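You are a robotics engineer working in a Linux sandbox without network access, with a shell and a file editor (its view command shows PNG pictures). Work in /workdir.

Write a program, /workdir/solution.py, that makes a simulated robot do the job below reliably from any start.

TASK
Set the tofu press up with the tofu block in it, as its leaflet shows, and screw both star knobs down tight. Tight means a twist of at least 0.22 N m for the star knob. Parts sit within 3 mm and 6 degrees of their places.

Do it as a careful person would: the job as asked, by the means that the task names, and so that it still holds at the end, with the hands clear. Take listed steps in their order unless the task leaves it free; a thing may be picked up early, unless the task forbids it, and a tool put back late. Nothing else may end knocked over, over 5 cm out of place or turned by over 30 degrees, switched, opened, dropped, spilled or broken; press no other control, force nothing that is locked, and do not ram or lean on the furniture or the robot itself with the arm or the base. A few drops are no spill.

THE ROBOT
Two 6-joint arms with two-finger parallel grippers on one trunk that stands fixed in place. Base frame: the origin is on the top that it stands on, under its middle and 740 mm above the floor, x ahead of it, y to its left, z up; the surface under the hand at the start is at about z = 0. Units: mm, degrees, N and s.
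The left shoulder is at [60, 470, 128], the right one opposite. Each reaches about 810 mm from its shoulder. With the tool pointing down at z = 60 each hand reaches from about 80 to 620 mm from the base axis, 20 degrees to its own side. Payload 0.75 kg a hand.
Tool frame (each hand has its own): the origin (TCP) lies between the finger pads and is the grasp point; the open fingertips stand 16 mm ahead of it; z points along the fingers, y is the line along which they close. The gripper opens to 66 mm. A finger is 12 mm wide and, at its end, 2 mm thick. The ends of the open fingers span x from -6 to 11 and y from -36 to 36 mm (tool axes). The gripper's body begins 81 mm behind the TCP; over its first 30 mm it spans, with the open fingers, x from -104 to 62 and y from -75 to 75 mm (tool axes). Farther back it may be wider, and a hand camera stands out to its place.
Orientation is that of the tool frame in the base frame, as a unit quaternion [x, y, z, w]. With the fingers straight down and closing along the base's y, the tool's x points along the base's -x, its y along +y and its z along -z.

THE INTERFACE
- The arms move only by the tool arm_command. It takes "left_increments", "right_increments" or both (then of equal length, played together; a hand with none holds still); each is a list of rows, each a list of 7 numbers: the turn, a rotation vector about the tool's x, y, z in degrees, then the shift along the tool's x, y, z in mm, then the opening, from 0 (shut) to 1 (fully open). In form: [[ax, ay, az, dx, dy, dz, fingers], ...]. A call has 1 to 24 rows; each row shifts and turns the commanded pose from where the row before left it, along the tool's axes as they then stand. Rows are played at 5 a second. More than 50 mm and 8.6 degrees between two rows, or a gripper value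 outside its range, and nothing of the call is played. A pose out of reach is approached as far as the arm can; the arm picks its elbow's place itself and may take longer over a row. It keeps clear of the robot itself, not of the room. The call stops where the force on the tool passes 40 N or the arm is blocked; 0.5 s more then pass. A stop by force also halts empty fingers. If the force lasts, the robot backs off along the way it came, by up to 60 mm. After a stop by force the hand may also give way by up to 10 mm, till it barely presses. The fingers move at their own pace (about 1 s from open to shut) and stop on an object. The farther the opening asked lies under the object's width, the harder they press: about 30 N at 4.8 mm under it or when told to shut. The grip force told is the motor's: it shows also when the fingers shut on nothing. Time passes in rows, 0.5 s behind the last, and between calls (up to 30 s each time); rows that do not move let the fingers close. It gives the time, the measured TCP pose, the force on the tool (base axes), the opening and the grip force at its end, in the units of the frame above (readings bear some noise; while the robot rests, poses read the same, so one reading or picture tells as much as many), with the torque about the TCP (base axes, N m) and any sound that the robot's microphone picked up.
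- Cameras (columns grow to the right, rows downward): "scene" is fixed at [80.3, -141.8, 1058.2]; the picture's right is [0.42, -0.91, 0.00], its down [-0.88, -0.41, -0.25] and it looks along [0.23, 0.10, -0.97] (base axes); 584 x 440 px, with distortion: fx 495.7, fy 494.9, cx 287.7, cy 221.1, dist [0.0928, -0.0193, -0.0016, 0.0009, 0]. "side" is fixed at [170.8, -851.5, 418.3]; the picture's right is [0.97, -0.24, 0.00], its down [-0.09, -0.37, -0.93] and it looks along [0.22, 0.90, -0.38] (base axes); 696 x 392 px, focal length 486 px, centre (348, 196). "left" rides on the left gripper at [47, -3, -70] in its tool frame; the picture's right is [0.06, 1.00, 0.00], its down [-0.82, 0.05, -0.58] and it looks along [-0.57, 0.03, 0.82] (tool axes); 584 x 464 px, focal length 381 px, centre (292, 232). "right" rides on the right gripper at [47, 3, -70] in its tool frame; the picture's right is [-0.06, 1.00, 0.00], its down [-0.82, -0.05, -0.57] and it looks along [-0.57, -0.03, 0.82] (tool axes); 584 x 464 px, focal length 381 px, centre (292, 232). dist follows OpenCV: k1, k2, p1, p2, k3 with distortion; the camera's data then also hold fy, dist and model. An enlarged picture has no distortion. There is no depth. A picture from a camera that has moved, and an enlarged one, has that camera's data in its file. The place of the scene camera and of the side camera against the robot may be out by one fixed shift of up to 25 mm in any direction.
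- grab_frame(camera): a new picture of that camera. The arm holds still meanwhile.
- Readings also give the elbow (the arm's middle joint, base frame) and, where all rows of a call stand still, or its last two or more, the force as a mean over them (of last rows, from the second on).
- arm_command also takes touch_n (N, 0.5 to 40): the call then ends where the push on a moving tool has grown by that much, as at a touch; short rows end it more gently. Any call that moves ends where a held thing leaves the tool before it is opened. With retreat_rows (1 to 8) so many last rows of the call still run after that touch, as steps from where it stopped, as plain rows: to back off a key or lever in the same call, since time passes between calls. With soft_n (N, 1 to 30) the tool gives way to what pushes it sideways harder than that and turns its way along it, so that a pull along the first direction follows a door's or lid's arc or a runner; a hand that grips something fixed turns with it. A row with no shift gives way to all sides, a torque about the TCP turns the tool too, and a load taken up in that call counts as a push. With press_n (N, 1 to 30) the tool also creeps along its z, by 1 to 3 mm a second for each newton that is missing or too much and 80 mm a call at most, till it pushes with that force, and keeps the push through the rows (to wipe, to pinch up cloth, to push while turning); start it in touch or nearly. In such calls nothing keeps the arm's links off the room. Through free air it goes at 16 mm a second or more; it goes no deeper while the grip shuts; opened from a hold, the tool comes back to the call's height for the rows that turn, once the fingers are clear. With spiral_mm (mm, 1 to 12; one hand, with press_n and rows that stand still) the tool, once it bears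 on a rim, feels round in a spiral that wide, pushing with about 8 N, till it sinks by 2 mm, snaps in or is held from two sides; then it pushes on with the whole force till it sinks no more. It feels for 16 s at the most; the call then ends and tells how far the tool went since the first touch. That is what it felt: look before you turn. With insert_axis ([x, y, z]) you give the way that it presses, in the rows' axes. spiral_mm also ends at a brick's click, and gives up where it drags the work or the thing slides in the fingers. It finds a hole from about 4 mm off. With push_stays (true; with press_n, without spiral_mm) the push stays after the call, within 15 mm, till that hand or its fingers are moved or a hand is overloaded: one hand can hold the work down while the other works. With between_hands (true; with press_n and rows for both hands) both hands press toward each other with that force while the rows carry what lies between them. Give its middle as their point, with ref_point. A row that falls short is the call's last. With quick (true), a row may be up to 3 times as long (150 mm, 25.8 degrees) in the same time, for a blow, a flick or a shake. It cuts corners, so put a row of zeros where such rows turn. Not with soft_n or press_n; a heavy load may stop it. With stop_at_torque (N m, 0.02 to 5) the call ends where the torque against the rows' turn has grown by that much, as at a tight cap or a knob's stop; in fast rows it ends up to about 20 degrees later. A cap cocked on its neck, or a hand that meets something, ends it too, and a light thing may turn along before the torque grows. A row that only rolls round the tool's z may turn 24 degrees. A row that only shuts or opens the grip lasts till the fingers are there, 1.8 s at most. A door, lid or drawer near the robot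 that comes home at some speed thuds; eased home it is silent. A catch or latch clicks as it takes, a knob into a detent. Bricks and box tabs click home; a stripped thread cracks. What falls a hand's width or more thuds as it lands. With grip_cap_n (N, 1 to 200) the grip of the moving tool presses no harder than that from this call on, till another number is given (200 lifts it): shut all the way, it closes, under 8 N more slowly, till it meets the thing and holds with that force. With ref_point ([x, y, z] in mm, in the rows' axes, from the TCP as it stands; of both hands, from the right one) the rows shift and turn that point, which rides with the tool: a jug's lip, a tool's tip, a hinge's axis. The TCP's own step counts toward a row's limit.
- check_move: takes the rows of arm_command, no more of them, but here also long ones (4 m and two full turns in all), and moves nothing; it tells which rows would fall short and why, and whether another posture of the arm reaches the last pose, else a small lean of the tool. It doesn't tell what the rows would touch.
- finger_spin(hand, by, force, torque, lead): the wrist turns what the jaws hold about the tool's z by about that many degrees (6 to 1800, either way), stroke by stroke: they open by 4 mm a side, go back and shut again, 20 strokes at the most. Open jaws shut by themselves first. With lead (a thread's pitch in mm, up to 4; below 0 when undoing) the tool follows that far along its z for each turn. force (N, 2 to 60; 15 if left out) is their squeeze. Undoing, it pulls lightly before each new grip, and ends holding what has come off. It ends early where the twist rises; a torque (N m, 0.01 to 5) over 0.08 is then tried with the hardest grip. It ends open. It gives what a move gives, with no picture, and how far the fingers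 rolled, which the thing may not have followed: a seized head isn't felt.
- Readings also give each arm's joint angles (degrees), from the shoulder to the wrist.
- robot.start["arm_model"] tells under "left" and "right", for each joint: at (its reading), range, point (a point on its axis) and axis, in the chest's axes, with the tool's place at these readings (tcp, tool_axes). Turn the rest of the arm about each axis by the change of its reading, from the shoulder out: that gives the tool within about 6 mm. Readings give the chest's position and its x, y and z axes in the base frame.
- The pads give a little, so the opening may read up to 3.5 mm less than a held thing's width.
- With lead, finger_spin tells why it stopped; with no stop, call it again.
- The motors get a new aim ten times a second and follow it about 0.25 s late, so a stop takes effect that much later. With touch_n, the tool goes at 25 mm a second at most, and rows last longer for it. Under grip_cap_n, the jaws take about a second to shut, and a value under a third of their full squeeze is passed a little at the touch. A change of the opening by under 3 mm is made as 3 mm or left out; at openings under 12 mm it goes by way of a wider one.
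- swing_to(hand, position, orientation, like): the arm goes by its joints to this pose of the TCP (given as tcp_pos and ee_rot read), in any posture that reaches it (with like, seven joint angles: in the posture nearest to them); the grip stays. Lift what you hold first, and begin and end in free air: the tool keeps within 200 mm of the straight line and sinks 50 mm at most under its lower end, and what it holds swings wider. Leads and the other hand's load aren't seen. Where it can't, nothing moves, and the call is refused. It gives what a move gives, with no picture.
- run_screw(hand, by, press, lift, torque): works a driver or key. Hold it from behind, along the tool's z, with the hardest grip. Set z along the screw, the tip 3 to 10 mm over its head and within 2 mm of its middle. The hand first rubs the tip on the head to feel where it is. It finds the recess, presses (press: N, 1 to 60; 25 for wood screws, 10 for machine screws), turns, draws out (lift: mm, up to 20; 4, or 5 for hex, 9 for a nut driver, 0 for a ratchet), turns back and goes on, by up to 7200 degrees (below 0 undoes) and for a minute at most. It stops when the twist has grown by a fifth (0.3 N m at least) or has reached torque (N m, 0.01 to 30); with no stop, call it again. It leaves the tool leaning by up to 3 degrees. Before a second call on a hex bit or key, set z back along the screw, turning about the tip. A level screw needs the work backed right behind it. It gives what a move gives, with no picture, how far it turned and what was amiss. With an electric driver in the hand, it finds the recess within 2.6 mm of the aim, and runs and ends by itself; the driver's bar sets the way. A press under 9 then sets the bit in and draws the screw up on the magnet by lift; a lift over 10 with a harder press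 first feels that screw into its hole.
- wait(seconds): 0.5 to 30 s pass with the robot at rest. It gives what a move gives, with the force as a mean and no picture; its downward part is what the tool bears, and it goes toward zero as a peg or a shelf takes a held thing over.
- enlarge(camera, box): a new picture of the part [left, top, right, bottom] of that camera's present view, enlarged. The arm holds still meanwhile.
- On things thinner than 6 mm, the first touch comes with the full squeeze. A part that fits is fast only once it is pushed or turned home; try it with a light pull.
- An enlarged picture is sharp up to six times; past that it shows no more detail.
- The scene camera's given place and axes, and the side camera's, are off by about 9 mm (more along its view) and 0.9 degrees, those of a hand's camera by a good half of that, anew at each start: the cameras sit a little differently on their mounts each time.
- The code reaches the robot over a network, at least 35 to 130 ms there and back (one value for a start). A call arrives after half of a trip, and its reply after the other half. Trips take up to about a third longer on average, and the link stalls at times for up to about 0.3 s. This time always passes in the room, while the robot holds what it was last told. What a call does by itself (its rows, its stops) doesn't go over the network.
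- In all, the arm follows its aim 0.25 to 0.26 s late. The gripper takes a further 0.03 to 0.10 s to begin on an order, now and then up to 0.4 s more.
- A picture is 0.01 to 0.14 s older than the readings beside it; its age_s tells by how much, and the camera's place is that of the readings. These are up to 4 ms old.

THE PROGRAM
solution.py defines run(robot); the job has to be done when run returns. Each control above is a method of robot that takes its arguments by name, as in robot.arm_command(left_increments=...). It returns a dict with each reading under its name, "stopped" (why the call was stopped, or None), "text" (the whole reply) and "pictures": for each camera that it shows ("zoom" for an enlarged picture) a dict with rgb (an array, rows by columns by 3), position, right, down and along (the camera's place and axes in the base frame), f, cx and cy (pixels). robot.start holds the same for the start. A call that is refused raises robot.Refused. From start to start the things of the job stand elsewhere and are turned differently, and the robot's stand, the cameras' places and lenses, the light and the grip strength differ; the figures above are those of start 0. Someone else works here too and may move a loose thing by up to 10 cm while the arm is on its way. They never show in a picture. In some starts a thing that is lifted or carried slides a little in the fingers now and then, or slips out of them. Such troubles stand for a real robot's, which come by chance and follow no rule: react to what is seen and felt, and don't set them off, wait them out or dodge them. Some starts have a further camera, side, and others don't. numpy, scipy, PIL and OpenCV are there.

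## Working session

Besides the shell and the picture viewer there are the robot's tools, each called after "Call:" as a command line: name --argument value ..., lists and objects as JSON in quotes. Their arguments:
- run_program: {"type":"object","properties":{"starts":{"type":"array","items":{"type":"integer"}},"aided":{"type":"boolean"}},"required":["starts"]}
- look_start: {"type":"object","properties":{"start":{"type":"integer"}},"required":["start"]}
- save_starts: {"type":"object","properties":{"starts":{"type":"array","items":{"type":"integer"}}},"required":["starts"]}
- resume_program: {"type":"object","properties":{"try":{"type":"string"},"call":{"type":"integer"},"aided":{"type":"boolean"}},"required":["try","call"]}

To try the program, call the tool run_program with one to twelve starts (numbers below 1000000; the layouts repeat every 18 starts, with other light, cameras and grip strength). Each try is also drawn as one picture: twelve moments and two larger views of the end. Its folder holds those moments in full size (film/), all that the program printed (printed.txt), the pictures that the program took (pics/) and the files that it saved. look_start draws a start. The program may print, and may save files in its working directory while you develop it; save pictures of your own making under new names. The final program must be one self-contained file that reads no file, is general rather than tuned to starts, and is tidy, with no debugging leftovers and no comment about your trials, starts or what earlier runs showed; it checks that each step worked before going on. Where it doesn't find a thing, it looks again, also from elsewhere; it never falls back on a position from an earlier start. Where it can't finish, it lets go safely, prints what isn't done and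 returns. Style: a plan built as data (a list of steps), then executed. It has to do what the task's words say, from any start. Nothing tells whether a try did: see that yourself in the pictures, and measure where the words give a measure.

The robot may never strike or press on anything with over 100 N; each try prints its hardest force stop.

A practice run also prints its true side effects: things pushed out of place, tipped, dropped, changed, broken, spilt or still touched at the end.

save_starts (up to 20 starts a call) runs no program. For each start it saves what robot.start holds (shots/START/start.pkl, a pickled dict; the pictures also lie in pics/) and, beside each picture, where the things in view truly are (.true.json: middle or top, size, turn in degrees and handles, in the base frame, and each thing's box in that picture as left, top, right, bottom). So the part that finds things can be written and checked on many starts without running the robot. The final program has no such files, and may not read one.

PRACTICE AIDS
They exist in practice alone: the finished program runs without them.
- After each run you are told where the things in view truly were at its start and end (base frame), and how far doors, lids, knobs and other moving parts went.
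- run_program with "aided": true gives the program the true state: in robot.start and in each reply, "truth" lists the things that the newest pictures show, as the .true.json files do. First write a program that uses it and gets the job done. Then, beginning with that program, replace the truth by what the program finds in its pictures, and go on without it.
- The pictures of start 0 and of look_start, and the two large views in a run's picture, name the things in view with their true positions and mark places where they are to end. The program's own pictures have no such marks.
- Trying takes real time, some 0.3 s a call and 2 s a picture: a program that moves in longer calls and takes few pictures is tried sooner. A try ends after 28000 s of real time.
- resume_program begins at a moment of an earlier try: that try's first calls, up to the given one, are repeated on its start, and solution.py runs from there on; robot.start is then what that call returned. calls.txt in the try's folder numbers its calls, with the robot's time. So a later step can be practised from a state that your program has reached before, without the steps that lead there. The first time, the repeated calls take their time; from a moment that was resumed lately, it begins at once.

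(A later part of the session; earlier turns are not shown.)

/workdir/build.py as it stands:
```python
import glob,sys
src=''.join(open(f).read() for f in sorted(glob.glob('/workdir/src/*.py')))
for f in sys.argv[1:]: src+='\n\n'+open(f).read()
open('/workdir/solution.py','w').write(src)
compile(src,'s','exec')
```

```bash
cd /workdir && cat src/d_parts.py src/e_belief.py src/b_shapes.py
```

```text
# ---------------------------------------------------------------- the parts of the press (mm)

BASE_TOP, ROD_AT, ROD_TOP = 20.0, 90.0, 132.5


def base_shape():
    shape = Shape()
    shape.block((224, 140), 7.8, BASE_TOP, corner=2, bevel=2, look=WOOD)
    shape.block((221.5, 137), 0, 7.8, corner=0.5, bevel=0.5, edges="b")
    shape.block((153, 117), BASE_TOP, BASE_TOP + 5, corner=0.4, bevel=0.4, edges="tb", solid=False)
    shape.block((143, 107), BASE_TOP, BASE_TOP + 5, bevel=0.4, edges="tb", hollow=True)
    for side in (1, -1):
        shape.solid((153, 5), BASE_TOP, BASE_TOP + 5, inset=0.3, at=(0, side * 56))
        shape.solid((5, 117), BASE_TOP, BASE_TOP + 5, inset=0.3, at=(side * 74, 0))
        at = (side * ROD_AT, 0)
        shape.lathe([(3.9, BASE_TOP), (3.9, ROD_TOP - 0.9), (3.0, ROD_TOP), (0, ROD_TOP)], at)
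        shape.solid((8, 8), BASE_TOP, ROD_TOP - 0.5, 4, 0.3, at)
    return shape


def pan_shape():
    shape = Shape()
    shape.block((140, 104), 0, 22, corner=8, bevel=0.8, look=BRIGHT, edges="t", solid=False)
    shape.block((140, 104), 0, 22, corner=8, bevel=4, look=BRIGHT, edges="bv", solid=False)
    shape.block((134, 98), 0, 22, corner=5, bevel=0.8, edges="t", hollow=True)
    shape.solid((140, 104), 0, 3, 8, 1.4)
    for side in (1, -1):
        shape.solid((128, 3), 2, 22, inset=0.5, at=(0, side * 50.5))
        shape.solid((3, 92), 2, 22, inset=0.5, at=(side * 68.5, 0))
    return shape


def grid_shape():
    shape = Shape()
    shape.block((128, 88), 0, 8, corner=0.8, bevel=0.8, look=GREEN)
    for side in (1, -1):
        shape.block((4.5, 32), 7, 38, corner=1.5, bevel=1.5, at=(side * 56.6, 0), look=GREEN, edges="tv")
        for gap in range(-3, 4):
            y = gap * 11.44 + side * 2.5
            shape.line((-53, y, 7.2), (53, y, 7.2), Z, -side * Y, 0.8, ANY, weight=0.3)
    return shape


def tofu_shape(width=56.0):
    shape = Shape()
    shape.block((98, width), 0, 42, corner=2.4, bevel=2.4, look=BRIGHT)
    return shape


def board_shape():
    shape = Shape()
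    shape.block((216, 80), 0, 14, look=WOOD)
    shape.block((80, 18), 13, 34, corner=2.5, bevel=2.5, edges="tv")
    for side in (1, -1):
        shape.lathe([(9, 14), (5, 14), (5, 0)], (side * ROD_AT, 0))
    return shape


def ring_shape(diameter, height):
    shape, outer = Shape(), diameter / 2
    shape.lathe([(4.5, 0), (outer - 0.6, 0), (outer, 0.6), (outer, height - 0.6), (outer - 0.6, height),
                 (5.1, height), (4.5, height - 0.6), (4.5, 0)])
    shape.solid((diameter, diameter), 0, height - 0.4, outer, 0.3)
    return shape


def knob_shape():
    shape, angles = Shape(), np.arange(240) * np.pi / 120
    outline = np.array([(17.85 + 2.15 * np.cos(5 * a)) * heading(a) for a in angles])
    normals = np.cross(unit(np.roll(outline, -1, 0) - np.roll(outline, 1, 0)), Z)
    shape.rim(outline, normals, 21.4, 1, 1.8, DARK, 0.5)
    shape.rim(outline, normals, 12, -1, 1.8, DARK, 0.5)
    shape.lathe([(0, 0), (9.85, 0), (9.85, 12)], look=DARK)
    shape.solid((31, 31), 12, 21.4, 15.5, 0.7)
    shape.solid((19.7, 19.7), 0, 12, 9.85, 0.3)
    for lobe in range(5):
        shape.solid((12, 12), 12, 21.4, 6, 0.7, 14 * heading(lobe * 72 * DEG)[:2])
    return shape




def leaflet_shape():
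    """The leaning leaflet; its origin is the middle of its lower edge and x points away from the robot."""
    shape, up = Shape(), unit([134, 0, 265])
    front = np.cross(up, Y)
    shape.line((0, -210, 1), (0, 210, 1), front, -up, 0, BRIGHT, spacing=6)
    for side in (1, -1):
        shape.line((0, side * 210, 0), (134, side * 210, 265), unit(front + side * Y * 0.1), unit(side * Y * 0.1 - front), 0,
                   BRIGHT, spacing=6)
    shape.hull([(x, y, z) for x, z in ((0, 0), (134, 267), (145, 267), (200, 0)) for y in (-212, 212)])
    return shape


def column_shape(*tiers):
    """A part of the robot's stand, from (diameter, height) pairs."""
    shape = Shape()
    for diameter, height in tiers:
        shape.block((diameter, diameter), 0, height, corner=diameter / 2, edges="t")
    return shape


Grip = namedtuple("Grip", "tip facing width cost cant")
Sign = namedtuple("Sign", "look level outline angles cell area", defaults=[((-80, -620), (740, 660))])
Kind = namedtuple("Kind", "name shape height round sign grips spare foot", defaults=((), 0, 0))


def grips(tips, facings, width, cost=0.0, cants=(0,)):
    """Ways to grip: where the fingertips go, which way the camera faces, how wide the part is there.

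    A cant tips the hand toward one finger; the part follows as the fingers shut.
    """
    return [Grip(np.array(tip, float), facing * DEG, width, cost, frame(turn(X * cant * DEG)))
            for tip, facing, cant in itertools.product(tips, facings, cants)]


AROUND = range(0, 360, 30)
HALF_TURN = np.arange(0, 180, 5) * DEG
LOWER_EDGE = np.array([((0, y), (-1, 0)) for y in range(-208, 209, 2)]
                      + [((x, k * 210), (0, k)) for x in range(2, 22) for k in (1, -1)], float).swapaxes(0, 1)
PAN_RIM = np.concatenate([oblong(132, 96), oblong(142, 106) * [[[1]], [[-1]]]], axis=1)
HOLE = Sign(ANY, 16, circle(4.5), [0.0], 1.2)

LEAFLET = Kind("leaflet", leaflet_shape(), 265, False,
               Sign(BRIGHT, 0, LOWER_EDGE, np.arange(-20, 21, 2) * DEG, 3, ((300, -450), (610, 550))))
BASE = Kind("base", base_shape(), ROD_TOP, False, Sign(WOOD, 15, oblong(226, 142), HALF_TURN, 3))
PAN = Kind("drip pan", pan_shape(), 22, False, Sign(ANY, 22, PAN_RIM, np.arange(0, 180, 3) * DEG, 2),
           grips([(-38, 50.5, 8.5), (-38, -50.5, 8.5)], [0], 3) + grips([(38, 50.5, 8.5), (38, -50.5, 8.5)], [180], 3)
           + grips([(0, 50.5, 8.5), (0, -50.5, 8.5)], (0, 180), 3, 3.0), spare=22)
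GRID = Kind("draining grid", grid_shape(), 38, False, Sign(GREEN, 7, oblong(129, 89), HALF_TURN, 3),
            grips([(56.6, 0, 19)], [180], 32) + grips([(-56.6, 0, 19)], [0], 32)
            + grips([(56.6, 0, 19)], [0], 32, 2.0) + grips([(-56.6, 0, 19)], [180], 32, 2.0)
            + grips([(56.6, 0, 21), (-56.6, 0, 21)], (90, 270), 4.5, 2.0)
            + grips([(56.6, 0, 27), (-56.6, 0, 27)], (90, 270), 4.5, 2.6), spare=20)
TOFU = Kind("tofu block", tofu_shape(), 42, False, Sign(BRIGHT, 44, oblong(98, 56), HALF_TURN, 3),
            grips([(0, 0, 15)], (0, 180), 56) + grips([(6, 0, 15), (-6, 0, 15)], (0, 180), 56, 1.5)
            + grips([(0, 0, 15)], (0, 180), 56, 1.5, (7, -7)), spare=10, foot=4)
BOARD = Kind("pressing board", board_shape(), 34, False, Sign(WOOD, 8, oblong(218, 83), HALF_TURN, 3),
             grips([(0, 0, 17)], (0, 180), 18) + grips([(15, 0, 17), (-15, 0, 17)], (0, 180), 18, 1.0), spare=22)
COLLAR = Kind("steel collar", ring_shape(30, 8), 8, True, HOLE._replace(level=8), grips([(0, 0, 1.0)], AROUND, 30), 16)
SLEEVE = Kind("spacer sleeve", ring_shape(20, 24), 24, True, HOLE._replace(level=24), grips([(0, 0, 7)], AROUND, 20), 18)
KNOB = Kind("star knob", knob_shape(), 21.4, True, Sign(DARK, 17, circle(18.5), [0.0], 2),
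            grips([(0, 0, 8)], range(0, 360, 36), 38.8), 16)
INVENTORY = [LEAFLET, BASE, BOARD, PAN, GRID, TOFU, KNOB, KNOB, COLLAR, COLLAR, SLEEVE, SLEEVE]


# ---------------------------------------------------------------- the gripper (tool frame, mm)

FULL_GAP, FINGERTIP = 66.0, 16.0


def finger_outline(gap):
    """The edges of both fingers that the hand's own camera sees against the room."""
    shape, eye = Shape(), np.array([47.0, 0, -70])
    edges = [((7.9, 2.8, 14.4), (16.0, 18.3, -24), X), ((-1.0, -0.07, 15.9), (5.0, 0.08, 16.2), Z),
             ((-2.85, 0.15, 14.4), (-16.2, 3.74, -24), -Y)]
    for side, (start, end, outward) in itertools.product((1, -1), edges):
        start, end = ((np.array(p) + Y * gap / 2) * [1, side, 1] for p in (start, end))
        sight = unit(eye - start)
        normal = unit(np.cross(end - start, sight))
        normal *= np.sign(normal @ (outward * [1, side, 1]))
        shape.line(start, end, unit(normal + sight), unit(normal - sight), 0, DARK, spacing=0.3)
    return shape


@functools.lru_cache(None)
def finger_shape(gap, margin=0.0):
    shape = Shape()
    sections = ((FINGERTIP + margin, -3.5, 7.6, 2.2), (-24, -16.5, 17, 18.5), (-48, -27, 28, 23), (-78, -23, 23, 22))
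    for side in (1, -1):
        shape.hull([(x, side * (y + gap / 2), z) for z, low, high, thick in sections
                    for x in (low - margin, high + margin) for y in (-margin, thick + margin)])
    return shape


@functools.lru_cache(None)
def hand_shape(gap):
    shape = Shape()
    shape.solids, shape.corners = list(finger_shape(gap).solids), finger_shape(gap).corners
    shape.box((-22, 22), (-76, 76), (-100, -76))
    shape.box((-32, 32), (-76, 76), (-104, -97))
    shape.box((20, 64), (-14, 14), (-97, -69))
    shape.box((-116, -20), (-23, 23), (-140, -94))
    shape.box((-36, 36), (-36, 36), (-235, -100))
    return shape


# ---------------------------------------------------------------- what is known, and how surely

class Belief:
    """One Kalman filter over the errors of the arms, the cameras and the parts, six numbers to a block."""

    SIZE = 6 * 21

    def __init__(self):
        self.cov, self.correctors = np.zeros((self.SIZE, self.SIZE)), []

    def claim(self, correct, cov):
        block = slice(6 * len(self.correctors), 6 * len(self.correctors) + 6)
        self.correctors.append(correct)
        self.cov[block, block] = cov
        return block

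    def loosen(self, block, cov, keep=1.0):
        self.cov[block] *= keep
        self.cov[:, block] *= keep
        self.cov[block, block] += cov

    def update(self, jacobian, fit):
        gain = self.cov @ jacobian.T @ np.linalg.inv(fit.prior)
        change = gain @ step_between(fit.expected, fit.pose)
        self.cov += np.diag((0.04 * change) ** 2) - gain @ (fit.prior - fit.cov) @ gain.T
        self.cov = (self.cov + self.cov.T) / 2
        for correct, step in zip(self.correctors, change.reshape(-1, 6)):
            correct(step)


class Node:
    """A part or a camera whose pose is estimated. It rides on its parent, where it has one."""

    def __init__(self, belief, local, cov, parent=None, shape=None):
        self.belief, self.local, self.parent, self.shape = belief, local, parent, shape
        self.block = belief.claim(self.correct, cov)

    @property
    def pose(self):
        return self.local if self.parent is None else self.parent.pose @ self.local

    def correct(self, step):
        self.local = moved(self.local, step)

    def parent_axes(self):
        return np.eye(6) if self.parent is None else np.kron(np.eye(2), self.parent.pose[:3, :3])

    def jacobian(self, at):
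        """How the errors turn this node and shift the point of it that lies at the given place."""
        out = np.zeros((6, Belief.SIZE)) if self.parent is None else self.parent.jacobian(at)
        out[:, self.block] += lever(at - self.pose[:3, 3]) @ self.parent_axes()
        return out

    def put(self, pose, cov, parent=None):
        """Forgets what was known and starts from this pose; cov is given in world axes."""
        self.parent = parent
        self.local = pose if parent is None else inverse(parent.pose) @ pose
        self.belief.loosen(self.block, self.parent_axes().T @ cov @ self.parent_axes(), keep=0)

    def loosen(self, cov):
        self.belief.loosen(self.block, self.parent_axes().T @ cov @ self.parent_axes())

    def fit(self, views, others=(), near=None):
        """Matches the shape to views that one camera took from one place."""
        eye, pose = views[0].eye, self.pose
        jacobian = self.jacobian(pose[:3, 3]) - eye.jacobian(pose[:3, 3])
        seen = np.vstack([Outline(view, self, others, 20).points for view in views])
        middle = seen.mean(0) if len(seen) else pose[:3, 3]
        sight = middle - eye.pose[:3, 3]
        noise = spread(0.12, 0.12, 0.08, 0.08)
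        noise[3:, 3:] += np.outer(sight, sight) * 0.003 ** 2
        carry = lever(pose[:3, 3] - middle)
        prior = jacobian @ self.belief.cov @ jacobian.T + carry @ noise @ carry.T
        fit = Fit(self.shape, pose, prior, views, others, near=near)
        fit.accept = lambda: self.belief.update(jacobian, fit)
        return fit


class Part(Node):
    """One of the things of the job; found says whether its pose is known at all."""

    def __init__(self, belief, kind):
        super().__init__(belief, np.eye(4), np.zeros((6, 6)), shape=kind.shape)
        self.kind, self.name, self.found = kind, kind.name, False

    def outline_points(self):
        return apply(self.pose, self.shape.cloud)


class Posture:
    """Where an arm's joints lie when its tool has a given pose."""

    UPPER, FORE, HAND = 305.8, 300.0, 200.0

    def __init__(self, shoulder, tool):
        self.shoulder, self.tool = shoulder, tool
        along = tool[:3, 2]
        self.wrist = tool[:3, 3] - self.HAND * along
        line = self.wrist - shoulder
        self.span, self.bearing = norm(line), float(np.arctan2(line[1], line[0]))
        sideways = heading(self.bearing + np.pi / 2)
        part = (self.UPPER ** 2 - self.FORE ** 2 + self.span ** 2) / (2 * self.span)
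        rise = np.sqrt(max(self.UPPER ** 2 - part ** 2, 0))
        self.elbow = shoulder + (part * line + rise * np.cross(line, sideways)) / self.span
        fore = unit(self.wrist - self.elbow)
        hinge = unit(np.cross(fore, along))
        hinge = hinge if hinge @ sideways >= 0 else -hinge
        self.twist = float(np.arctan2(np.cross(sideways, hinge) @ fore, sideways @ hinge))
        self.pitch = float(np.arctan2(np.cross(fore, along) @ hinge, fore @ along))
        self.roll = float(np.arctan2(np.cross(hinge, tool[:3, 1]) @ along, hinge @ tool[:3, 1]))
        self.axes = np.array([Z, sideways, sideways, fore, hinge, along])
        self.points = np.array([shoulder, shoulder, self.elbow, self.wrist, self.wrist, self.wrist])

    def bent(self, angles):
        """The tool's pose with each joint turned by so much more."""
        pose = self.tool
        for vector, point in zip((self.axes * angles[:, None])[::-1], self.points[::-1]):
            pose = turned_about(pose, vector, point)
        return pose

    def jacobian(self, at):
        return np.vstack([self.axes.T, np.cross(self.axes, at - self.points).T])

    def strain(self):
        """Under 1 where the joints have room to spare; grows toward their limits."""
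        outward = (self.wrist - self.shoulder) @ heading(self.bearing)
        return max((self.span - 520) / 76, (260 - self.span) / 90, (170 - outward) / 90, abs(self.roll) / (165 * DEG),
                   abs(self.twist) / (80 * DEG), abs(self.pitch - 69 * DEG) / (52 * DEG), abs(self.bearing) / (135 * DEG))

    def links(self):
        """Points along the upper arm and the forearm."""
        along = np.linspace(0, 1, 7)[:, None]
        return np.vstack([self.shoulder + along * (self.elbow - self.shoulder), self.elbow + along * (self.wrist - self.elbow)])


class Arm:
    """An arm whose joints truly stand off their readings, by a fixed offset and a slack that changes as it moves."""

    OFFSET = np.diag(np.square([1.3, 1.0, 2.5, 2.5, 2.5, 2.5]) * DEG ** 2)
    SLACK = np.diag(np.square([0.07, 0.07, 0.1, 0.15, 0.2, 0.15]) * DEG ** 2)

    def __init__(self, belief, name, start):
        self.belief, self.name = belief, name
        self.side = 1 if name == "left" else -1
        self.shoulder = np.array(start["chest position"], float) + start["arm_model"][name]["point"][1]
        self.offset, self.slack, self.read = np.zeros(6), np.zeros(6), None
        self.offset_block = belief.claim(lambda step: self.correct(step, 0), self.OFFSET)
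        self.slack_block = belief.claim(lambda step: self.correct(0, step), self.SLACK)
        self.take_in(start)
        mount = inverse(self.read) @ camera_pose(start["pictures"][name])
        self.camera = Node(belief, mount, spread(0.45, 0.45, 4.5, 4.5), self)
        picture = start["pictures"][name]
        self.optics = (float(picture["f"]), np.array([picture["cx"], picture["cy"]]), 2 * np.array([picture["cx"], picture["cy"]]))
        self.fingers = Node(belief, np.eye(4), spread(0.3, 0.3, 0.5, 0.5), self, finger_outline(FULL_GAP))
        self.opening, self.held, self.grip, self.held_gap = FULL_GAP, None, None, 0.0

    def correct(self, offset, slack):
        self.offset, self.slack = self.offset + offset, self.slack + slack
        self.pose = Posture(self.shoulder, self.read).bent(self.offset + self.slack)
        self.posture = Posture(self.shoulder, self.pose)

    def jacobian(self, at):
        out = np.zeros((6, Belief.SIZE))
        out[:, self.offset_block] = out[:, self.slack_block] = self.posture.jacobian(at)
        return out

    def take_in(self, reply):
        read = frame(Rotation.from_quat(reply[self.name + "_ee_rot"]).as_matrix(), reply[self.name + "_tcp_pos"])
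        step = np.zeros(6) if self.read is None else step_between(self.read, read)
        keep = np.exp(-norm(step[3:]) / 350 - norm(step[:3]) / (80 * DEG))
        self.belief.loosen(self.slack_block, (1 - keep ** 2) * self.SLACK, keep)
        self.read, self.gap = read, float(reply[self.name + "_finger_gap"])
        self.force = np.array(reply[self.name + "_contact_force"], float)
        self.twist = float(np.array(reply[self.name + "_ft_torque"]) @ read[:3, 2])
        self.correct(0, (keep - 1) * self.slack)

    def release(self):
        """Ends the hold, and gives the part that was held."""
        part, self.held = self.held, None
        part.put(part.pose, spread(0.7, 1.5, 1.5, 1.0))
        part.shape = part.kind.shape
        return part

    def reading_for(self, pose):
        """What the tool reads when it truly has this pose."""
        return Posture(self.shoulder, pose).bent(-self.offset - self.slack)
# ---------------------------------------------------------------- shapes

ANY, WOOD, GREEN, BRIGHT, DARK = range(5)


class Shape:
    """A rigid thing as points along its rounded edges, and as convex solids that hide and block."""

    def __init__(self):
        self.rows = np.zeros((0, 16))
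        self.solids, self.corners = [], np.zeros((0, 3))

    def cloud(self):
        """Points on the surface, about 5 mm apart along the edges, for finding clearances."""
        points = np.vstack([self.rows[:, :3] + self.rows[:, 12:13] * unit(self.rows[:, 6:9] + self.rows[:, 9:12]),
                            self.corners])
        return points[np.unique(np.round(points / 5), axis=0, return_index=True)[1]]

    def bounds(self):
        return self.cloud.min(0), self.cloud.max(0)

    def looks(self):
        return sorted(set(self.rows[:, 13]) - {ANY})

    def edge(self, points, tangent, face_a, face_b, radius, look, spacing, crease=True):
        rows = np.zeros((len(points), 16))
        rows[:, 0:3], rows[:, 3:6], rows[:, 6:9], rows[:, 9:12] = points, tangent, face_a, face_b
        rows[:, 12:] = radius, look, spacing, crease
        self.rows = np.vstack([self.rows, rows])

    def line(self, start, end, face_a, face_b, radius, look, crease=True, spacing=1.5, weight=1.0):
        start, end = np.asarray(start, float), np.asarray(end, float)
        count = int(norm(end - start) / spacing)
        if count:
            along = (np.arange(count)[:, None] + 0.5) / count
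            self.edge(start + along * (end - start), unit(end - start), face_a, face_b, radius, look,
                      spacing * weight, crease)

    def rim(self, points, normals, z, up, radius, look, spacing, crease=True):
        """A level edge along an outline; up is 1 where the level face looks up, -1 where it looks down."""
        self.edge(points - radius * normals + Z * (z - up * radius), np.cross(Z, normals), Z * up, normals,
                  radius, look, spacing, crease)

    def block(self, size, z0, z1, corner=0.0, bevel=0.0, at=(0, 0), look=ANY, edges="tbv", hollow=False, solid=True):
        """An upright block with rounded corners; edges picks its top, bottom and vertical ones."""
        half = np.array([size[0] / 2 - corner, size[1] / 2 - corner, 0])
        middle = np.array([at[0], at[1], 0.0])
        spacing = 1.5 if half.any() else 0.6
        points, normals = [], []
        for k in range(4):
            out, onward = heading(k * np.pi / 2), heading((k + 1) * np.pi / 2)
            pivot = middle + half * (out + onward)
            length = 2 * abs(half @ onward)
            for s in np.arange(2.0, length - 1.9, spacing):
                points.append(pivot + corner * out - s * onward)
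                normals.append(out)
            count = int(corner * np.pi / 2 / spacing) if corner > 2.5 else 0
            for a in (k + (np.arange(count) + 0.5) / max(count, 1)) * np.pi / 2:
                points.append(pivot + corner * heading(a))
                normals.append(heading(a))
            if "v" in edges:
                self.line(pivot + Z * (z0 + bevel + 0.5), pivot + Z * (z1 - bevel - 0.5), out, onward, corner, look,
                          crease=corner < 2.5, spacing=spacing)
        points, normals = np.array(points), np.array(normals) * (-1 if hollow else 1)
        if "t" in edges:
            self.rim(points, normals, z1, 1, bevel, look, spacing)
        if "b" in edges:
            self.rim(points, normals, z0, -1, bevel, look, spacing)
        if solid and not hollow:
            self.solid(size, z0, z1, corner, 0.3 * bevel + 0.15, at)

    def lathe(self, profile, at=(0, 0), look=ANY, spacing=0.5):
        """A turned surface through (radius, z) points, listed with the material on the left."""
        profile, middle = np.array(profile, float), np.array([at[0], at[1], 0.0])
        faces = unit(np.diff(profile, axis=0))[:, ::-1] * [1, -1]
        for (radius, z), before, after in zip(profile[1:-1], faces[:-1], faces[1:]):
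            count = int(2 * np.pi * radius / spacing)
            out = np.array([heading(a) for a in np.arange(count) * 2 * np.pi / count])
            self.edge(middle + radius * out + z * Z, np.cross(Z, out), before[0] * out + before[1] * Z,
                      after[0] * out + after[1] * Z, 0, look, spacing)
        for (radius, z0), (_, z1), face in zip(profile[:-1], profile[1:], faces):
            for k in range(4 if face[0] > 0.999 else 0):
                self.line(middle + Z * (z0 + 0.3), middle + Z * (z1 - 0.3), heading(k * np.pi / 2),
                          heading((k + 1) * np.pi / 2), radius, look, crease=False, spacing=spacing)

    def solid(self, size, z0, z1, corner=0.0, inset=0.15, at=(0, 0)):
        count = 4 if corner < 0.3 else 8 if corner < 0.4 * min(size) else 24
        sides = np.array([heading(a) for a in np.arange(count) * 2 * np.pi / count])
        reach = np.abs(sides[:, :2]) @ (np.array(size) / 2 - corner) + corner + sides[:, :2] @ np.array(at, float)
        self.solids.append((np.vstack([sides, Z, -Z]), np.r_[reach, z1, -z0] - inset))

    def hull(self, points):
        planes = np.unique(ConvexHull(points).equations.round(4), axis=0)
        self.solids.append((planes[:, :3], -planes[:, 3]))
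        self.corners = np.vstack([self.corners, points])

    def box(self, xs, ys, zs):
        self.hull(list(itertools.product(xs, ys, zs)))

    def distance(self, points, within):
        """A lower bound of the least distance from the points, or within where that is less."""
        low, high = self.bounds
        points = points[np.all((points > low - within - 3) & (points < high + within + 3), axis=1)]
        if not len(points):
            return within
        return min([within] + [float((points @ normals.T - reach).max(1).min()) for normals, reach in self.solids])


def hidden(points, eye, solids):
    """Which of the points cannot be seen from eye; all are given in the solids' frame."""
    out = np.zeros(len(points), bool)
    rays = eye - points
    for normals, reach in solids:
        room = reach - points @ normals.T
        rate = rays @ normals.T
        rate[np.abs(rate) < 1e-9] = 1e-9
        when = room / rate
        out |= np.where(rate < 0, when, 0).max(1).clip(0.002) < np.where(rate > 0, when, 1).min(1).clip(None, 1)
    return out




def clearance(body, other, within=30.0):
    there = inverse(other.pose) @ body.pose
    return min(other.shape.distance(apply(there, body.shape.cloud), within),
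               body.shape.distance(apply(inverse(there), other.shape.cloud), within))
```

```bash
cd /workdir && ls; ls runs | tail -15; cat mk.py; cat exp/dev.py exp/run.py
```

```text
build.py
cal.py
cal2.py
cal3.py
devlib.py
dims.py
dims2.py
drift.py
ed.py
ev.py
exp
final.py
fing.py
fit1.py
kl
kt
lg
mk.py
mont.py
mv
old
pics
plan_test.py
replay1.py
runs
shots
smoke.py
solution.py
src
start0
t1.py
t2.py
t3.py
t4.py
t5.py
t6.py
tmp
tools_list.py
tools_mont.py
tools_reach.py
055_start60
056_start52
057_start52
058_start52
059_start61
059_start62
059_start63
059_start64
059_start66
059_start67
059_start70
059_start71
059_start74
059_start78
060_start64
"""mk.py [run_dir step] [extra files]: builds the dev program, resuming from a saved state if given."""
import sys,subprocess,base64,zlib,pickle
a=sys.argv[1:];extra=[x for x in a if x.endswith('.py')];a=[x for x in a if x not in extra]
subprocess.run(['python3','build.py','exp/dev.py','exp/run.py']+extra,check=True)
if a:
    raw=open(f'runs/{a[0]}/state{a[1]}.pkl','rb').read()
    s=open('solution.py').read().replace('RESUME=None','RESUME=%r'%base64.b64encode(zlib.compress(raw)).decode());open('solution.py','w').write(s)
    print('resume try',a[0],'call',pickle.loads(raw)[1]['n'])
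import time,pickle,sys
np.set_printoptions(precision=2,suppress=True,linewidth=170)
def draw(view,bodies,others=(),within=1.5):
    im=(view.rgb*view.tint).clip(0,255).astype(np.uint8)[:,:,::-1].copy()
    for b in bodies:
        o=Outline(view,b,others)
        if not len(o): continue
        for p,a in zip(o.pixels,o.agreement(within)):
            cv2.circle(im,tuple(int(round(v*16)) for v in p),14,(255,60,0) if a else (0,0,255),-1,cv2.LINE_AA,4)
    return im
NFIT=[0];LOGF=open("fits.txt","w")
def trace(self,part,view,fit,good):
    s=step_between(fit.expected,fit.pose);NFIT[0]+=1
    cam=view.eye.parent.name if view.eye.parent else 'scene'
    LOGF.write(f"fit{NFIT[0]:03d} {cam} {part.name} {'ok' if good else 'BAD'} sh {fit.share:.2f} n {fit.count} sur {fit.surprise:.1f} rot {s[:3]/DEG} pos {s[3:]}{true_of(self,part,fit)}\n");LOGF.flush()
    cv2.imwrite(f'fit{NFIT[0]:03d}.jpg',draw(view,[Body(part.shape,fit.pose)],self.screens(part,view.eye)),[cv2.IMWRITE_JPEG_QUALITY,80])
Rig.trace=trace
def note(self,*w):
    print(*w);LOGF.write('# '+' '.join(map(str,w))+'\n');LOGF.flush()
Rig.note=note

def true_of(g,part,fit):
    r=getattr(g.robot,'last',None)
    if not r or part is g.leaflet: return ''
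    t=r['truth'];t=t['things'] if isinstance(t,dict) else t
    c=apply(fit.pose,Z*part.kind.height/2)
    t=[x for x in t if x['name']=={'base':'press base'}.get(part.name,part.name)]
    if not t: return ''
    x=min(t,key=lambda x:norm(c-x['centre']))
    return f" TRUE-est {(x['centre']-c).round()} tilt {x.get('tilt')}"+(f" {x['size']}" if part.kind is TOFU else '')

def heights(self):
    r=getattr(self.robot,'last',None)
    if not r: return ''
    t=r['truth'];t=t['things'] if isinstance(t,dict) else t
    return ' '.join(x['name'].split()[-1][:3]+'%d'%x['foot_top_z'][0] for x in t if x['name'].split()[-1] in('board','sleeve','knob'))
Rig.heights=heights
import json,traceback,base64,zlib,os
NAMES={'base':'press base','leaflet':'tofu press leaflet'}
RESUME=None
MOVES=open("moves.txt","w")
def rel(r):
    if not r: return ''
    t=r['truth'];t=t['things'] if isinstance(t,dict) else t
    return ' '.join(x['name'].split()[-1][:3]+'%d,%d,%d'%tuple(x['centre'])+('/%d'%x['yaw'] if x['name']=='press base' else '') for x in t if x['name'] in('press base','drip pan','draining grid','tofu block','pressing board'))
class Counted:
    def __init__(s,robot,n=0): s.robot=robot;s.n=n;s.start=robot.start;s.Refused=robot.Refused;s.last=None
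    def __getattr__(s,k):
        f=getattr(s.robot,k)
        def g(**a):
            s.n+=1;r=f(**a)
            if 'truth' in r and r['truth']: s.last=r
            if k=='arm_command':
                h='left' if 'left_increments' in a else 'right';rows=np.array(a[h+'_increments']);R=Rotation.from_quat(r[h+'_ee_rot']).as_matrix()
                MOVES.write(f"{s.n} f{NFIT[0]} {h[0]} rows {len(rows)} d {(R@rows[:,3:6].sum(0)).round(1)} r {rows[:,:3].sum(0).round(1)} {[o for o in a if 'incr' not in o]} -> {np.array(r[h+'_tcp_pos'])} F {np.array(r[h+'_contact_force'])} gap {r[h+'_finger_gap']} j {np.array(r[h+'_joint angles']).round()} {r['stopped'] or ''} {r.get('sound') or ''} | {rel(s.last)}\n");MOVES.flush()
            return r
        return g
def snapshot(g):
    nodes=[g.scene]+g.inventory+[n for a in g.arms for n in(a.camera,a.fingers)]
    start={k:v for k,v in g.robot.start.items() if k not in('pictures','truth')}
    start['pictures']={c:{k:v for k,v in p.items() if k!='rgb'} for c,p in g.robot.start['pictures'].items()}
    return dict(stand=g.stand,n=g.robot.n,start=start,cov=g.belief.cov,locals=[n.local for n in nodes],child=[p.parent is g.base for p in g.inventory],found=[p.found for p in g.inventory],
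        arms=[(a.offset,a.slack,a.read,a.gap,a.opening) for a in g.arms],seated={k:g.inventory.index(p) for k,p in g.seated.items()})
def restore(robot,d):
    r=Counted(robot,d['n']);r.start=d['start'];g=Job(r)
    nodes=[g.scene]+g.inventory+[n for a in g.arms for n in(a.camera,a.fingers)]
    for n,l in zip(nodes,d['locals']): n.local=l
    for p,c,f in zip(g.inventory,d['child'],d['found']): p.parent=g.base if c else None;p.found=f
    for a,v in zip(g.arms,d['arms']): a.offset,a.slack,a.read,a.gap,a.opening=v;a.correct(0,0)
    g.belief.cov=d['cov'];g.seated={k:g.inventory[i] for k,i in d['seated'].items()}
    g.stand=d.get('stand',g.base.pose)
    g.call('wait',seconds=0.5)
    return g
def run(robot):
    first=0
    if RESUME: first,d=pickle.loads(zlib.decompress(base64.b64decode(RESUME)));g=restore(robot,d);first+='v2' not in d
    else: g=Job(Counted(robot))
    try:
        for i,step in list(enumerate(PLAN))[first:]:
            pickle.dump((i,dict(snapshot(g),v2=1)),open(f'state{i}.pkl','wb'))
            g.note('==',i,step.words,'call',g.robot.n,'cpu',round(time.process_time()))
            if g.carry_out(step): g.note('GAVE UP');g.give_up();break
            if i==0: g.note('PARTS',[(p.name.split()[-1],p.pose[:2,3].round().tolist()) for p in g.parts])
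        else: g.note('DONE')
    except Exception: traceback.print_exc(file=sys.stdout,limit=-3)
    g.robot.grab_frame(camera='scene');json.dump(g.robot.last and g.robot.last['truth'],open('end.json','w'));print(' '*2500)
```

```bash
cd /workdir && cat src/c_vision.py; cat mv kt lg ev.py
```

```text
# ---------------------------------------------------------------- fitting shapes to pictures

class Body:
    """A shape at a pose."""

    def __init__(self, shape, pose):
        self.shape, self.pose = shape, pose


def camera_pose(picture):
    axes = np.column_stack([picture["right"], picture["down"], picture["along"]])
    left, _, right = np.linalg.svd(axes)
    return frame(left @ right, picture["position"])


def table_tint(rgb):
    """Colour of the nearly grey pixels, which are mostly table, scaled to a mean of one."""
    pixels = rgb[::4, ::4].reshape(-1, 3).astype(np.float32)
    level = pixels.mean(1)
    grey = (level > 70) & (level < 215) & (np.ptp(pixels, axis=1) < 0.33 * level)
    if grey.sum() < 50:
        return np.ones(3, np.float32)
    return np.median(pixels[grey] / level[grey, None], axis=0)


class Lens:
    """How a camera, which is anything with a pose, maps the room to pixels."""

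    def __init__(self, eye, f, centre, size):
        self.eye, self.f, self.centre, self.size = eye, f, centre, size

    def project(self, points):
        local = apply(inverse(self.eye.pose), points)
        return self.f * local[..., :2] / np.maximum(local[..., 2:], 1.0) + self.centre

    def rays(self, pixels):
        flat_rays = (np.asarray(pixels, float) - self.centre) / self.f
        return np.concatenate([flat_rays, np.ones_like(flat_rays[..., :1])], -1) @ self.eye.pose[:3, :3].T

    def on_level(self, pixels, z):
        rays, origin = self.rays(pixels), self.eye.pose[:3, 3]
        return origin + rays * (z - origin[2]) / np.minimum(rays[..., 2:], -1e-3)

    def inside(self, pixels, margin=0.0):
        return np.all((pixels >= margin) & (pixels <= self.size - 1 - margin), axis=-1)


class View(Lens):
    """A picture without distortion, white balanced, and the camera that took it."""

    def __init__(self, picture, eye):
        rgb = np.ascontiguousarray(picture["rgb"])
        super().__init__(eye, float(picture["f"]), np.array([picture["cx"], picture["cy"]], float) - 0.5,
                         np.array(rgb.shape[1::-1]))
        if picture.get("dist") is not None and np.any(picture["dist"]):
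            cx, cy = self.centre
            lens = np.array([[self.f, 0, cx], [0, picture.get("fy", self.f), cy], [0, 0, 1]])
            rgb = cv2.undistort(rgb, lens, np.array(picture["dist"], float), None,
                                np.array([[self.f, 0, cx], [0, self.f, cy], [0, 0, 1]]))
        self.tint = table_tint(rgb)
        self.rgb = rgb.astype(np.float32) / self.tint.astype(np.float32)
        red, green, blue = cv2.split(self.rgb)
        self.grey = (red + green + blue) / 3
        self.channels = cv2.merge([self.grey, 0.7 * (red - blue), 0.9 * (green - (red + blue) / 2)])
        self.smooth = cv2.GaussianBlur(self.channels, (0, 0), 0.8)
        self.cache = {}

    def mask(self, look):
        """How much each pixel looks like a material, from 0 to 1."""
        if look not in self.cache:
            red, green, blue = cv2.split(cv2.GaussianBlur(self.rgb, (0, 0), 0.8))
            grey = (red + green + blue) / 3
            if look == WOOD:
                value = np.minimum(((red - blue) / (grey + 20) - 0.3) / 0.2, (red - green) / (grey + 20) / 0.1)
            elif look == GREEN:
                value = ((green - np.maximum(red, blue)) / (grey + 20) - 0.1) / 0.15
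            elif look == BRIGHT:
                value = (np.minimum(green, blue * 1.2) - 90) / 140
            else:
                value = (105 - np.maximum(np.maximum(red, green), blue)) / 45
            self.cache[look] = value.clip(0, 1)
        return self.cache[look]

    def response(self, look, blur):
        """For 16 outward directions, how near each pixel lies to such an edge; also the maps' pixel size."""
        if (look, blur) not in self.cache:
            cell = max(1, int(blur / 1.5))
            angles = np.arange(16) * np.pi / 8

            def shrink(image):
                return cv2.GaussianBlur(image, (0, 0), blur)[::cell, ::cell]

            if look == ANY:
                smooth = cv2.GaussianBlur(self.channels, (0, 0), 1.2)
                gx, gy = (cv2.Sobel(smooth, cv2.CV_32F, 1 - k, k, scale=1 / 8) for k in (0, 1))
                xx, yy, xy = (gx * gx).sum(2), (gy * gy).sum(2), (gx * gy).sum(2)
                weight = 1 / (xx + yy + 16) * np.sqrt(blur / 2 + 0.5)
                cos, sin = shrink((xx - yy) * weight), shrink(2 * xy * weight)
                maps = [cos * np.cos(2 * a) + sin * np.sin(2 * a) for a in angles]
            else:
                smooth = shrink(self.mask(look)) * (2.5 * blur / cell)
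                gx, gy = (cv2.Sobel(smooth, cv2.CV_32F, 1 - k, k, scale=1 / 8) for k in (0, 1))
                maps = [-gx * np.cos(a) - gy * np.sin(a) for a in angles]
            maps = np.pad(np.array(maps, np.float32).clip(0, 1), ((0, 0), (1, 1), (1, 1)), constant_values=0.1)
            self.cache[look, blur] = maps, cell
        return self.cache[look, blur]


class Outline:
    """The edge points of a body that a view should show, with their pixels and how these move with the body."""

    def __init__(self, view, body, others=(), pitch=6.0):
        rows, eye = body.shape.rows, apply(inverse(body.pose), view.eye.pose[:3, 3])
        sight = eye - rows[:, 0:3]
        distance = np.linalg.norm(sight, axis=1)
        sight = sight / distance[:, None]
        facing_a, facing_b = (sight * rows[:, 6:9]).sum(1), (sight * rows[:, 9:12]).sum(1)
        border = facing_a * facing_b < 0
        crease = (facing_a > 0.12) & (facing_b > 0.12) & (rows[:, 15] > 0)
        across = np.cross(rows[:, 3:6], sight)
        share = (rows[:, 14] * np.linalg.norm(across, axis=1) * view.f / distance / pitch).clip(0, 1) * (border | crease)
        keep = np.diff(np.floor(np.r_[0.5, np.cumsum(share) + 0.5])) > 0
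        rows, border, across = rows[keep], border[keep], unit(across[keep])
        middle = unit(rows[:, 6:9] + rows[:, 9:12])
        across *= np.where((across * middle).sum(1) < 0, -1, 1)[:, None]
        local = rows[:, 0:3] + rows[:, 12:13] * np.where(border[:, None], across, middle)
        points = apply(body.pose, local)
        pixels = view.project(points)
        keep = view.inside(pixels, 4) & (apply(inverse(view.eye.pose), points)[:, 2] > 20)
        for other in (body, *others):
            back = inverse(other.pose)
            keep[keep] = ~hidden(apply(back, points[keep]), apply(back, view.eye.pose[:3, 3]), other.shape.solids)
        self.view, self.body = view, body
        self.points, self.pixels, self.rows = points[keep], pixels[keep], rows[keep]
        self.border = border[keep]
        self.looks = np.where(self.border, self.rows[:, 13], ANY).astype(int)
        for other in others:
            alike, back = np.flatnonzero(np.isin(self.looks, other.shape.looks)), inverse(other.pose)
            if len(alike):
                beyond = 2 * apply(body.pose, (local - 2 * across)[keep][alike]) - view.eye.pose[:3, 3]
                self.looks[alike[hidden(apply(back, beyond), apply(back, view.eye.pose[:3, 3]), other.shape.solids)]] = ANY
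        seen = apply(inverse(view.eye.pose), self.points)
        gain = np.zeros((len(seen), 2, 3))
        gain[:, 0, 0] = gain[:, 1, 1] = 1
        gain[:, :, 2] = -seen[:, :2] / seen[:, 2:]
        self.gain = (gain * (view.f / seen[:, 2])[:, None, None]) @ view.eye.pose[:3, :3].T
        tangent, outward = (np.einsum("nij,nj->ni", self.gain, v @ body.pose[:3, :3].T)
                            for v in (self.rows[:, 3:6], across[keep]))
        self.tangents = unit(tangent)
        self.normals = self.tangents[:, ::-1] * [1, -1]
        self.normals *= np.where((self.normals * outward).sum(1) < 0, -1, 1)[:, None]

    def __len__(self):
        return len(self.points)

    def motion(self):
        """Pixel shift of each point for a small step of the body."""
        arm = (self.points - self.body.pose[:3, 3])[:, None, :]
        return np.concatenate([np.cross(arm, self.gain), self.gain], axis=2)

    def blur(self, reach):
        """How many mm a point that lies reach from the body's origin would stay uncertain after a fit."""
        jacobian = np.einsum("ni,nij->nj", self.normals, self.motion()) / ([reach] * 3 + [1] * 3)
        return float(np.sqrt(np.trace(np.linalg.inv(jacobian.T @ jacobian / 4 + np.eye(6) / 25))))

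    def measure(self, reach):
        """Finds up to four edges across each point: their offsets in pixels and their strengths."""
        span = max(reach, 9) + 2
        steps = np.arange(-span, span + 1, dtype=np.float32)
        spots = [((self.pixels + side * self.tangents)[:, None] + steps[:, None] * self.normals[:, None])
                 .astype(np.float32) for side in (0.0, -2.0, 2.0)]
        profile = sum(cv2.remap(self.view.smooth, s, None, cv2.INTER_CUBIC, borderMode=cv2.BORDER_REPLICATE)
                      for s in spots) / 3
        slope = np.linalg.norm(profile[:, 2:] - profile[:, :-2], axis=2) / 2
        grain = 2.0 + 2.5 * np.percentile(slope, 35, axis=1, keepdims=True).clip(0, 3)
        before, here, after = slope[:, :-2], slope[:, 1:-1], slope[:, 2:]
        peaks = np.where((here > before) & (here >= after) & (np.abs(steps[2:-2]) <= reach), here, 0)
        strengths = peaks ** 2 / (peaks ** 2 + grain ** 2) * np.sqrt(peaks / (here.max(1, keepdims=True) + 1e-6))
        self.telling = np.zeros(len(self), bool)
        for look in {WOOD, GREEN, DARK} & set(self.looks):
            material = cv2.remap(self.view.mask(look), spots[0], None, cv2.INTER_LINEAR, borderMode=cv2.BORDER_REPLICATE)
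            drop = (material[:, :-4] - material[:, 4:]).clip(0, 0.6) / 0.6
            telling = (self.looks == look) & (drop.max(1) > 0.6)
            strengths[telling] = (drop * (0.3 + strengths) * (peaks > 0))[telling].clip(0, 1)
            self.telling |= telling
        best = np.argsort(-strengths, axis=1)[:, :4]
        bend = np.minimum(before - 2 * here + after, -1e-6)
        self.offsets = np.take_along_axis(steps[2:-2] + (0.5 * (before - after) / bend).clip(-0.5, 0.5), best, 1)
        self.strengths = np.take_along_axis(strengths, best, 1)

    def agreement(self, within=1.5):
        """For each point, whether the picture has an edge there."""
        self.measure(int(within) + 2)
        return ((np.abs(self.offsets) < within) & (self.strengths > 0.2)).any(1)


def search(body, views, others, cov, blurs, seed=0):
    """Moves the body, by about as much as cov allows, to where its outlines best meet the pictures' edges."""
    random = np.random.default_rng(seed)
    start, information = body.pose, np.linalg.inv(cov)
    for blur in blurs:
        outlines = [o for o in (Outline(view, body, others, 8) for view in views) if len(o)]
        count = sum(map(len, outlines))
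        if count < 8:
            return
        thin = count // 200 + 1
        groups = []
        for o in outlines:
            bins = np.round(np.arctan2(o.normals[:, 1], o.normals[:, 0]) * 8 / np.pi).astype(int) % 16
            jacobian = o.motion()
            for look in {ANY, *o.looks}:
                pick = np.flatnonzero((o.looks == look) | (look == ANY))[::thin]
                maps, cell = o.view.response(look, blur)
                weight = min(1.0, 4 / blur) if look == ANY else 1.0
                groups.append((maps, bins[pick, None], o.pixels[pick] / cell + 1.5, jacobian[pick] / cell, weight))
        total = sum(len(g[1]) * g[4] for g in groups)
        mean, so_far = np.zeros(6), step_between(start, body.pose)
        for _ in range(5):
            steps = random.standard_normal((600, 6)) @ np.linalg.cholesky(cov + 1e-14 * np.eye(6)).T + mean
            steps[0] = mean
            scores = -0.003 * (((steps + so_far) @ information) * (steps + so_far)).sum(1)
            for maps, bins, pixels, jacobian, weight in groups:
                spots = (pixels[:, :, None] + jacobian @ steps.T).astype(np.int32)
                scores += maps[bins, spots[:, 1].clip(0, maps.shape[1] - 1),
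                               spots[:, 0].clip(0, maps.shape[2] - 1)].sum(0) * weight / total
            elite = steps[np.argsort(-scores)[:30]]
            mean = elite[:10].mean(0)
            cov = 0.15 * cov + 1.2 * (elite - mean).T @ (elite - mean) / len(elite)
        body.pose = moved(body.pose, mean)
        cov = 2 * cov + 0.004 * np.linalg.inv(information)


def refine(body, views, others, expected, cov, widths):
    """Fits the body to the edges near its outlines and gives the covariance that is left."""
    normal = prior = np.linalg.inv(cov)
    for width in widths:
        outlines = [o for o in (Outline(view, body, others) for view in views) if len(o)]
        if not outlines:
            break
        for o in outlines:
            o.measure(int(2.5 * width) + 1)
        jacobian = np.vstack([np.einsum("ni,nij->nj", o.normals, o.motion()) for o in outlines])
        offsets, strengths = np.vstack([o.offsets for o in outlines]), np.vstack([o.strengths for o in outlines])
        trust = np.concatenate([np.where(o.telling, 1.0, np.where(o.border, 1.0, 0.4) * min(1.0, 1.5 / width))
                                for o in outlines])[:, None] / np.clip(width, 2, 3) ** 2
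        pull, step = prior @ step_between(body.pose, expected), np.zeros(6)
        for _ in range(6):
            likely = strengths * np.exp(-0.5 * ((offsets - (jacobian @ step)[:, None]) / width) ** 2)
            weights = likely / (likely.sum(1, keepdims=True) + 0.15) * trust
            normal = prior + jacobian.T @ (jacobian * weights.sum(1)[:, None])
            step = np.linalg.solve(normal, pull + jacobian.T @ (weights * offsets).sum(1))
        body.pose = moved(body.pose, step)
    return np.linalg.inv(normal)


def support(body, views, others):
    """The share of the outline points that lie on an edge, and how many points there are."""
    outlines = [Outline(view, body, others) for view in views]
    hits = np.concatenate([np.zeros(0, bool)] + [o.agreement() for o in outlines if len(o)])
    return (float(hits.mean()) if len(hits) else 0.0), len(hits)


class Fit:
    """The best match of a shape to the views, given where it is expected and how surely; near narrows the search."""

    def __init__(self, shape, expected, cov, views, others=(), tries=2, near=None):
        self.expected, self.prior, near = expected, cov, cov if near is None else near
        self.pose, self.cov, self.share, self.count, self.surprise = expected, cov, 0.0, 0, 0.0
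        outlines = [o for o in (Outline(view, Body(shape, expected), others, 12) for view in views) if len(o)]
        if not outlines:
            return
        motion = np.vstack([o.motion() for o in outlines])
        best = -np.inf

        def doubt(spread_of_pose):
            return np.sqrt(np.einsum("nij,jk,nik->n", motion, spread_of_pose, motion).mean() / 2)

        scopes = [None] * int(min(doubt(cov), doubt(near)) < 12) + [cov] * int(doubt(cov) < 0.8 * doubt(near)) + [near] * tries
        for seed, scope in enumerate(scopes):
            body = Body(shape, expected)
            if scope is not None:
                blurs = [blur for blur in (24, 12, 6) if doubt(scope) > 0.9 * blur] + [3]
                search(body, views, others, 2 * scope, blurs[seed == len(scopes) - 1:] or blurs, seed)
            fitted = refine(body, views, others, expected, cov, (4, 2.5, 1.5, 1.0))
            share, count = support(body, views, others)
            step = step_between(expected, body.pose)
            surprise = float(step @ np.linalg.solve(cov, step))
            merit = share * count / (count + 15) - 0.003 * surprise
            if merit > best:
                best, self.pose, self.cov = merit, body.pose, fitted
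                self.share, self.count, self.surprise = share, count, surprise
            if self.share > 0.8 and self.surprise < 15:
                break


def sightings(view, look, level, outline, angles, cell, area, count):
    """Poses at which a level outline of this look shows best in the view, as (score, pose), the best first."""
    border = np.array(list(itertools.product((0, view.size[0]), (0, view.size[1]))))
    corners = view.on_level(border, level)[:, :2]
    low, high = np.maximum(corners.min(0), area[0]), np.minimum(corners.max(0), area[1])
    if np.any(high - low < 20 * cell):
        return []
    xs, ys = np.meshgrid(*(np.arange(a, b, cell) for a, b in zip(low, high)))
    pixels = view.project(np.dstack([xs, ys, np.full_like(xs, level)])).astype(np.float32)
    material = 1 - np.log(view.grey.clip(0) + 25) / 2 if look == ANY else view.mask(look)
    chart = cv2.remap(material.astype(np.float32), pixels, None, cv2.INTER_LINEAR, borderMode=cv2.BORDER_REPLICATE)
    chart = cv2.GaussianBlur(chart, (0, 0), 1.1)
    slopes = [cv2.Sobel(chart, cv2.CV_32F, 1 - k, k, scale=1 / 8) for k in (0, 1)]
    weight = view.inside(pixels, 3) / np.sqrt(slopes[0] ** 2 + slopes[1] ** 2 + 0.035 ** 2)
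    slopes = [(slope * weight).astype(np.float32) for slope in slopes]
    points, normals = outline
    half = int(np.linalg.norm(points, axis=1).max() / cell) + 2
    best, best_angle = np.full(chart.shape, -1.0), np.zeros(chart.shape)
    for angle in angles:
        rot = turn(Z * angle)[:2, :2]
        spots = np.round(points @ rot.T / cell).astype(int) + half
        score = 0
        for slope, inward in zip(slopes, -rot @ normals.T):
            kernel = np.zeros((2 * half + 1, 2 * half + 1), np.float32)
            np.add.at(kernel, (spots[:, 1], spots[:, 0]), inward / len(points))
            score = score + cv2.filter2D(slope, -1, kernel, borderType=cv2.BORDER_CONSTANT)
        best_angle[score > best] = angle
        best = np.maximum(best, score)
    found = []
    for _ in range(count):
        at = np.unravel_index(best.argmax(), best.shape)
        found.append((float(best[at]), flat(xs[at], ys[at], best_angle[at], level)))
        best[np.hypot(xs - xs[at], ys - ys[at]) < 18] = -1
    return found


def oblong(length, width):
    """Points along the sides of a rectangle, with their outward normals."""
    sides = [((s, k * width / 2), (0, k)) for s in np.arange(2 - length / 2, length / 2 - 1) for k in (1, -1)]
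    sides += [((k * length / 2, s), (k, 0)) for s in np.arange(2 - width / 2, width / 2 - 1) for k in (1, -1)]
    return np.array(sides, float).swapaxes(0, 1)


def circle(radius):
    normals = np.array([heading(a)[:2] for a in np.arange(48) * np.pi / 24])
    return radius * normals, normals
#!/bin/bash
# mv RUN from to: compact moves
awk -v a=$2 -v b=$3 '$1>=a && $1<=b' runs/$1/moves.txt | sed 's/  */ /g; s/\[ /[/g; s/ \]/]/g; s/ r \[[^]]*\]//; s/ j \[[^]]*\]//; s/ \[\] / /; s/rows //; s/bas[^ ]* //; s/pan[^ ]* //; s/ f[0-9]* / /' | cut -c1-${4:-170}
#!/bin/bash
grep "turned\|== \|stroke\|Setback\|NOTE\|pull\|felt" runs/$1/fits.txt | sed 's/  */ /g; s/other \([^ ]*\) [^ ]* z / o\1 z/; s/sle[0-9]* //g; s/np.float64(\(-\?[0-9]*\.[0-9]\)[0-9e-]*)/\1/g; s/# turned /T/; s/False/F/; s/\([0-9]\.[0-9][0-9]\)[0-9]*/\1/g; s/base //; s/# NOTE //; s/None//; s/\[ /[/g; s/ \]/]/g' | cut -c1-${2:-130} | awk '/pull/{printf "(%s %s)",$3,$4;next}/^after|^T/{printf "%s ",$0;next}{print}'
sed 's/ *$//' runs/$1/printed.txt | grep -A12 Traceback | grep -v '^ *[~^]*$' | cut -c1-200
#!/bin/bash
# lg RUN [lines]: tail of fits + traceback
tail -n ${2:-30} runs/$1/fits.txt | cut -c1-230 | sed 's/  */ /g'
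sed 's/ *$//' runs/$1/printed.txt | grep -A12 Traceback | grep -v '^ *[~^]*$' | cut -c1-200
"""ev.py RUNPREFIX: one line for each try: outcome, errors of the parts against the base, setbacks."""
import sys,glob,json,re,numpy as np
Z={'drip pan':31,'draining grid':42.6,'tofu block':52.6,'pressing board':90.6,'steel collar':91.6,'spacer sleeve':107.6,'star knob':130.3}
for d in sorted(glob.glob(f'/workdir/runs/{sys.argv[1]}*'),key=lambda s:int(s.split('start')[-1])):
    try: log=open(d+'/fits.txt').read()
    except Exception: log=''
    out=d.split('/')[-1]+(' DONE' if '# DONE' in log else ' GAVEUP' if 'GAVE UP' in log else ' CRASH')
    try:
        t=json.load(open(d+'/end.json'));t=t['things'] if isinstance(t,dict) else t
        b=[x for x in t if x['name']=='press base'][0];a=np.radians(b['yaw']);R=np.array([[np.cos(a),np.sin(a)],[-np.sin(a),np.cos(a)]])
        for x in t:
            if x['name'] in Z:
                p=R@(np.array(x['centre'][:2])-b['centre'][:2]);r=x['name'].split()[-1] in('collar','sleeve','knob')
                if r: p[0]=abs(p[0])-90
                e=np.hypot(*p);dz=x['centre'][2]-Z[x['name']];y=0 if r else abs((x['yaw']-b['yaw']+90)%180-90)
                if e>2.2 or abs(dz)>1.2 or y>2.5 or x['tilt']>2: out+=f" [{x['name'].split()[-1]} {e:.1f} dz{dz:.1f} y{y:.0f} t{x['tilt']}]"
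    except Exception as e: out+=' (no truth)'
    step='';ev=[]
    for l in log.split('\n'):
        if l.startswith('# =='): step=l.split()[2];calls=l.split()[-3]
        if 'Setback' in l: ev.append(step+':'+l[11:].replace('the ','')[:48])
    homes=log.count('NOTE home');felt=log.count('  felt')
    print(out,'calls',calls if step else '','home',homes,'felt',felt,'|','; '.join(ev))
    p=open(d+'/printed.txt').read()
    if 'Traceback' in p: print('   ',' / '.join(l.strip()[:130] for l in p[p.index('Traceback'):].split('\n')[1:] if l.strip(' ~^'))[-600:])
```

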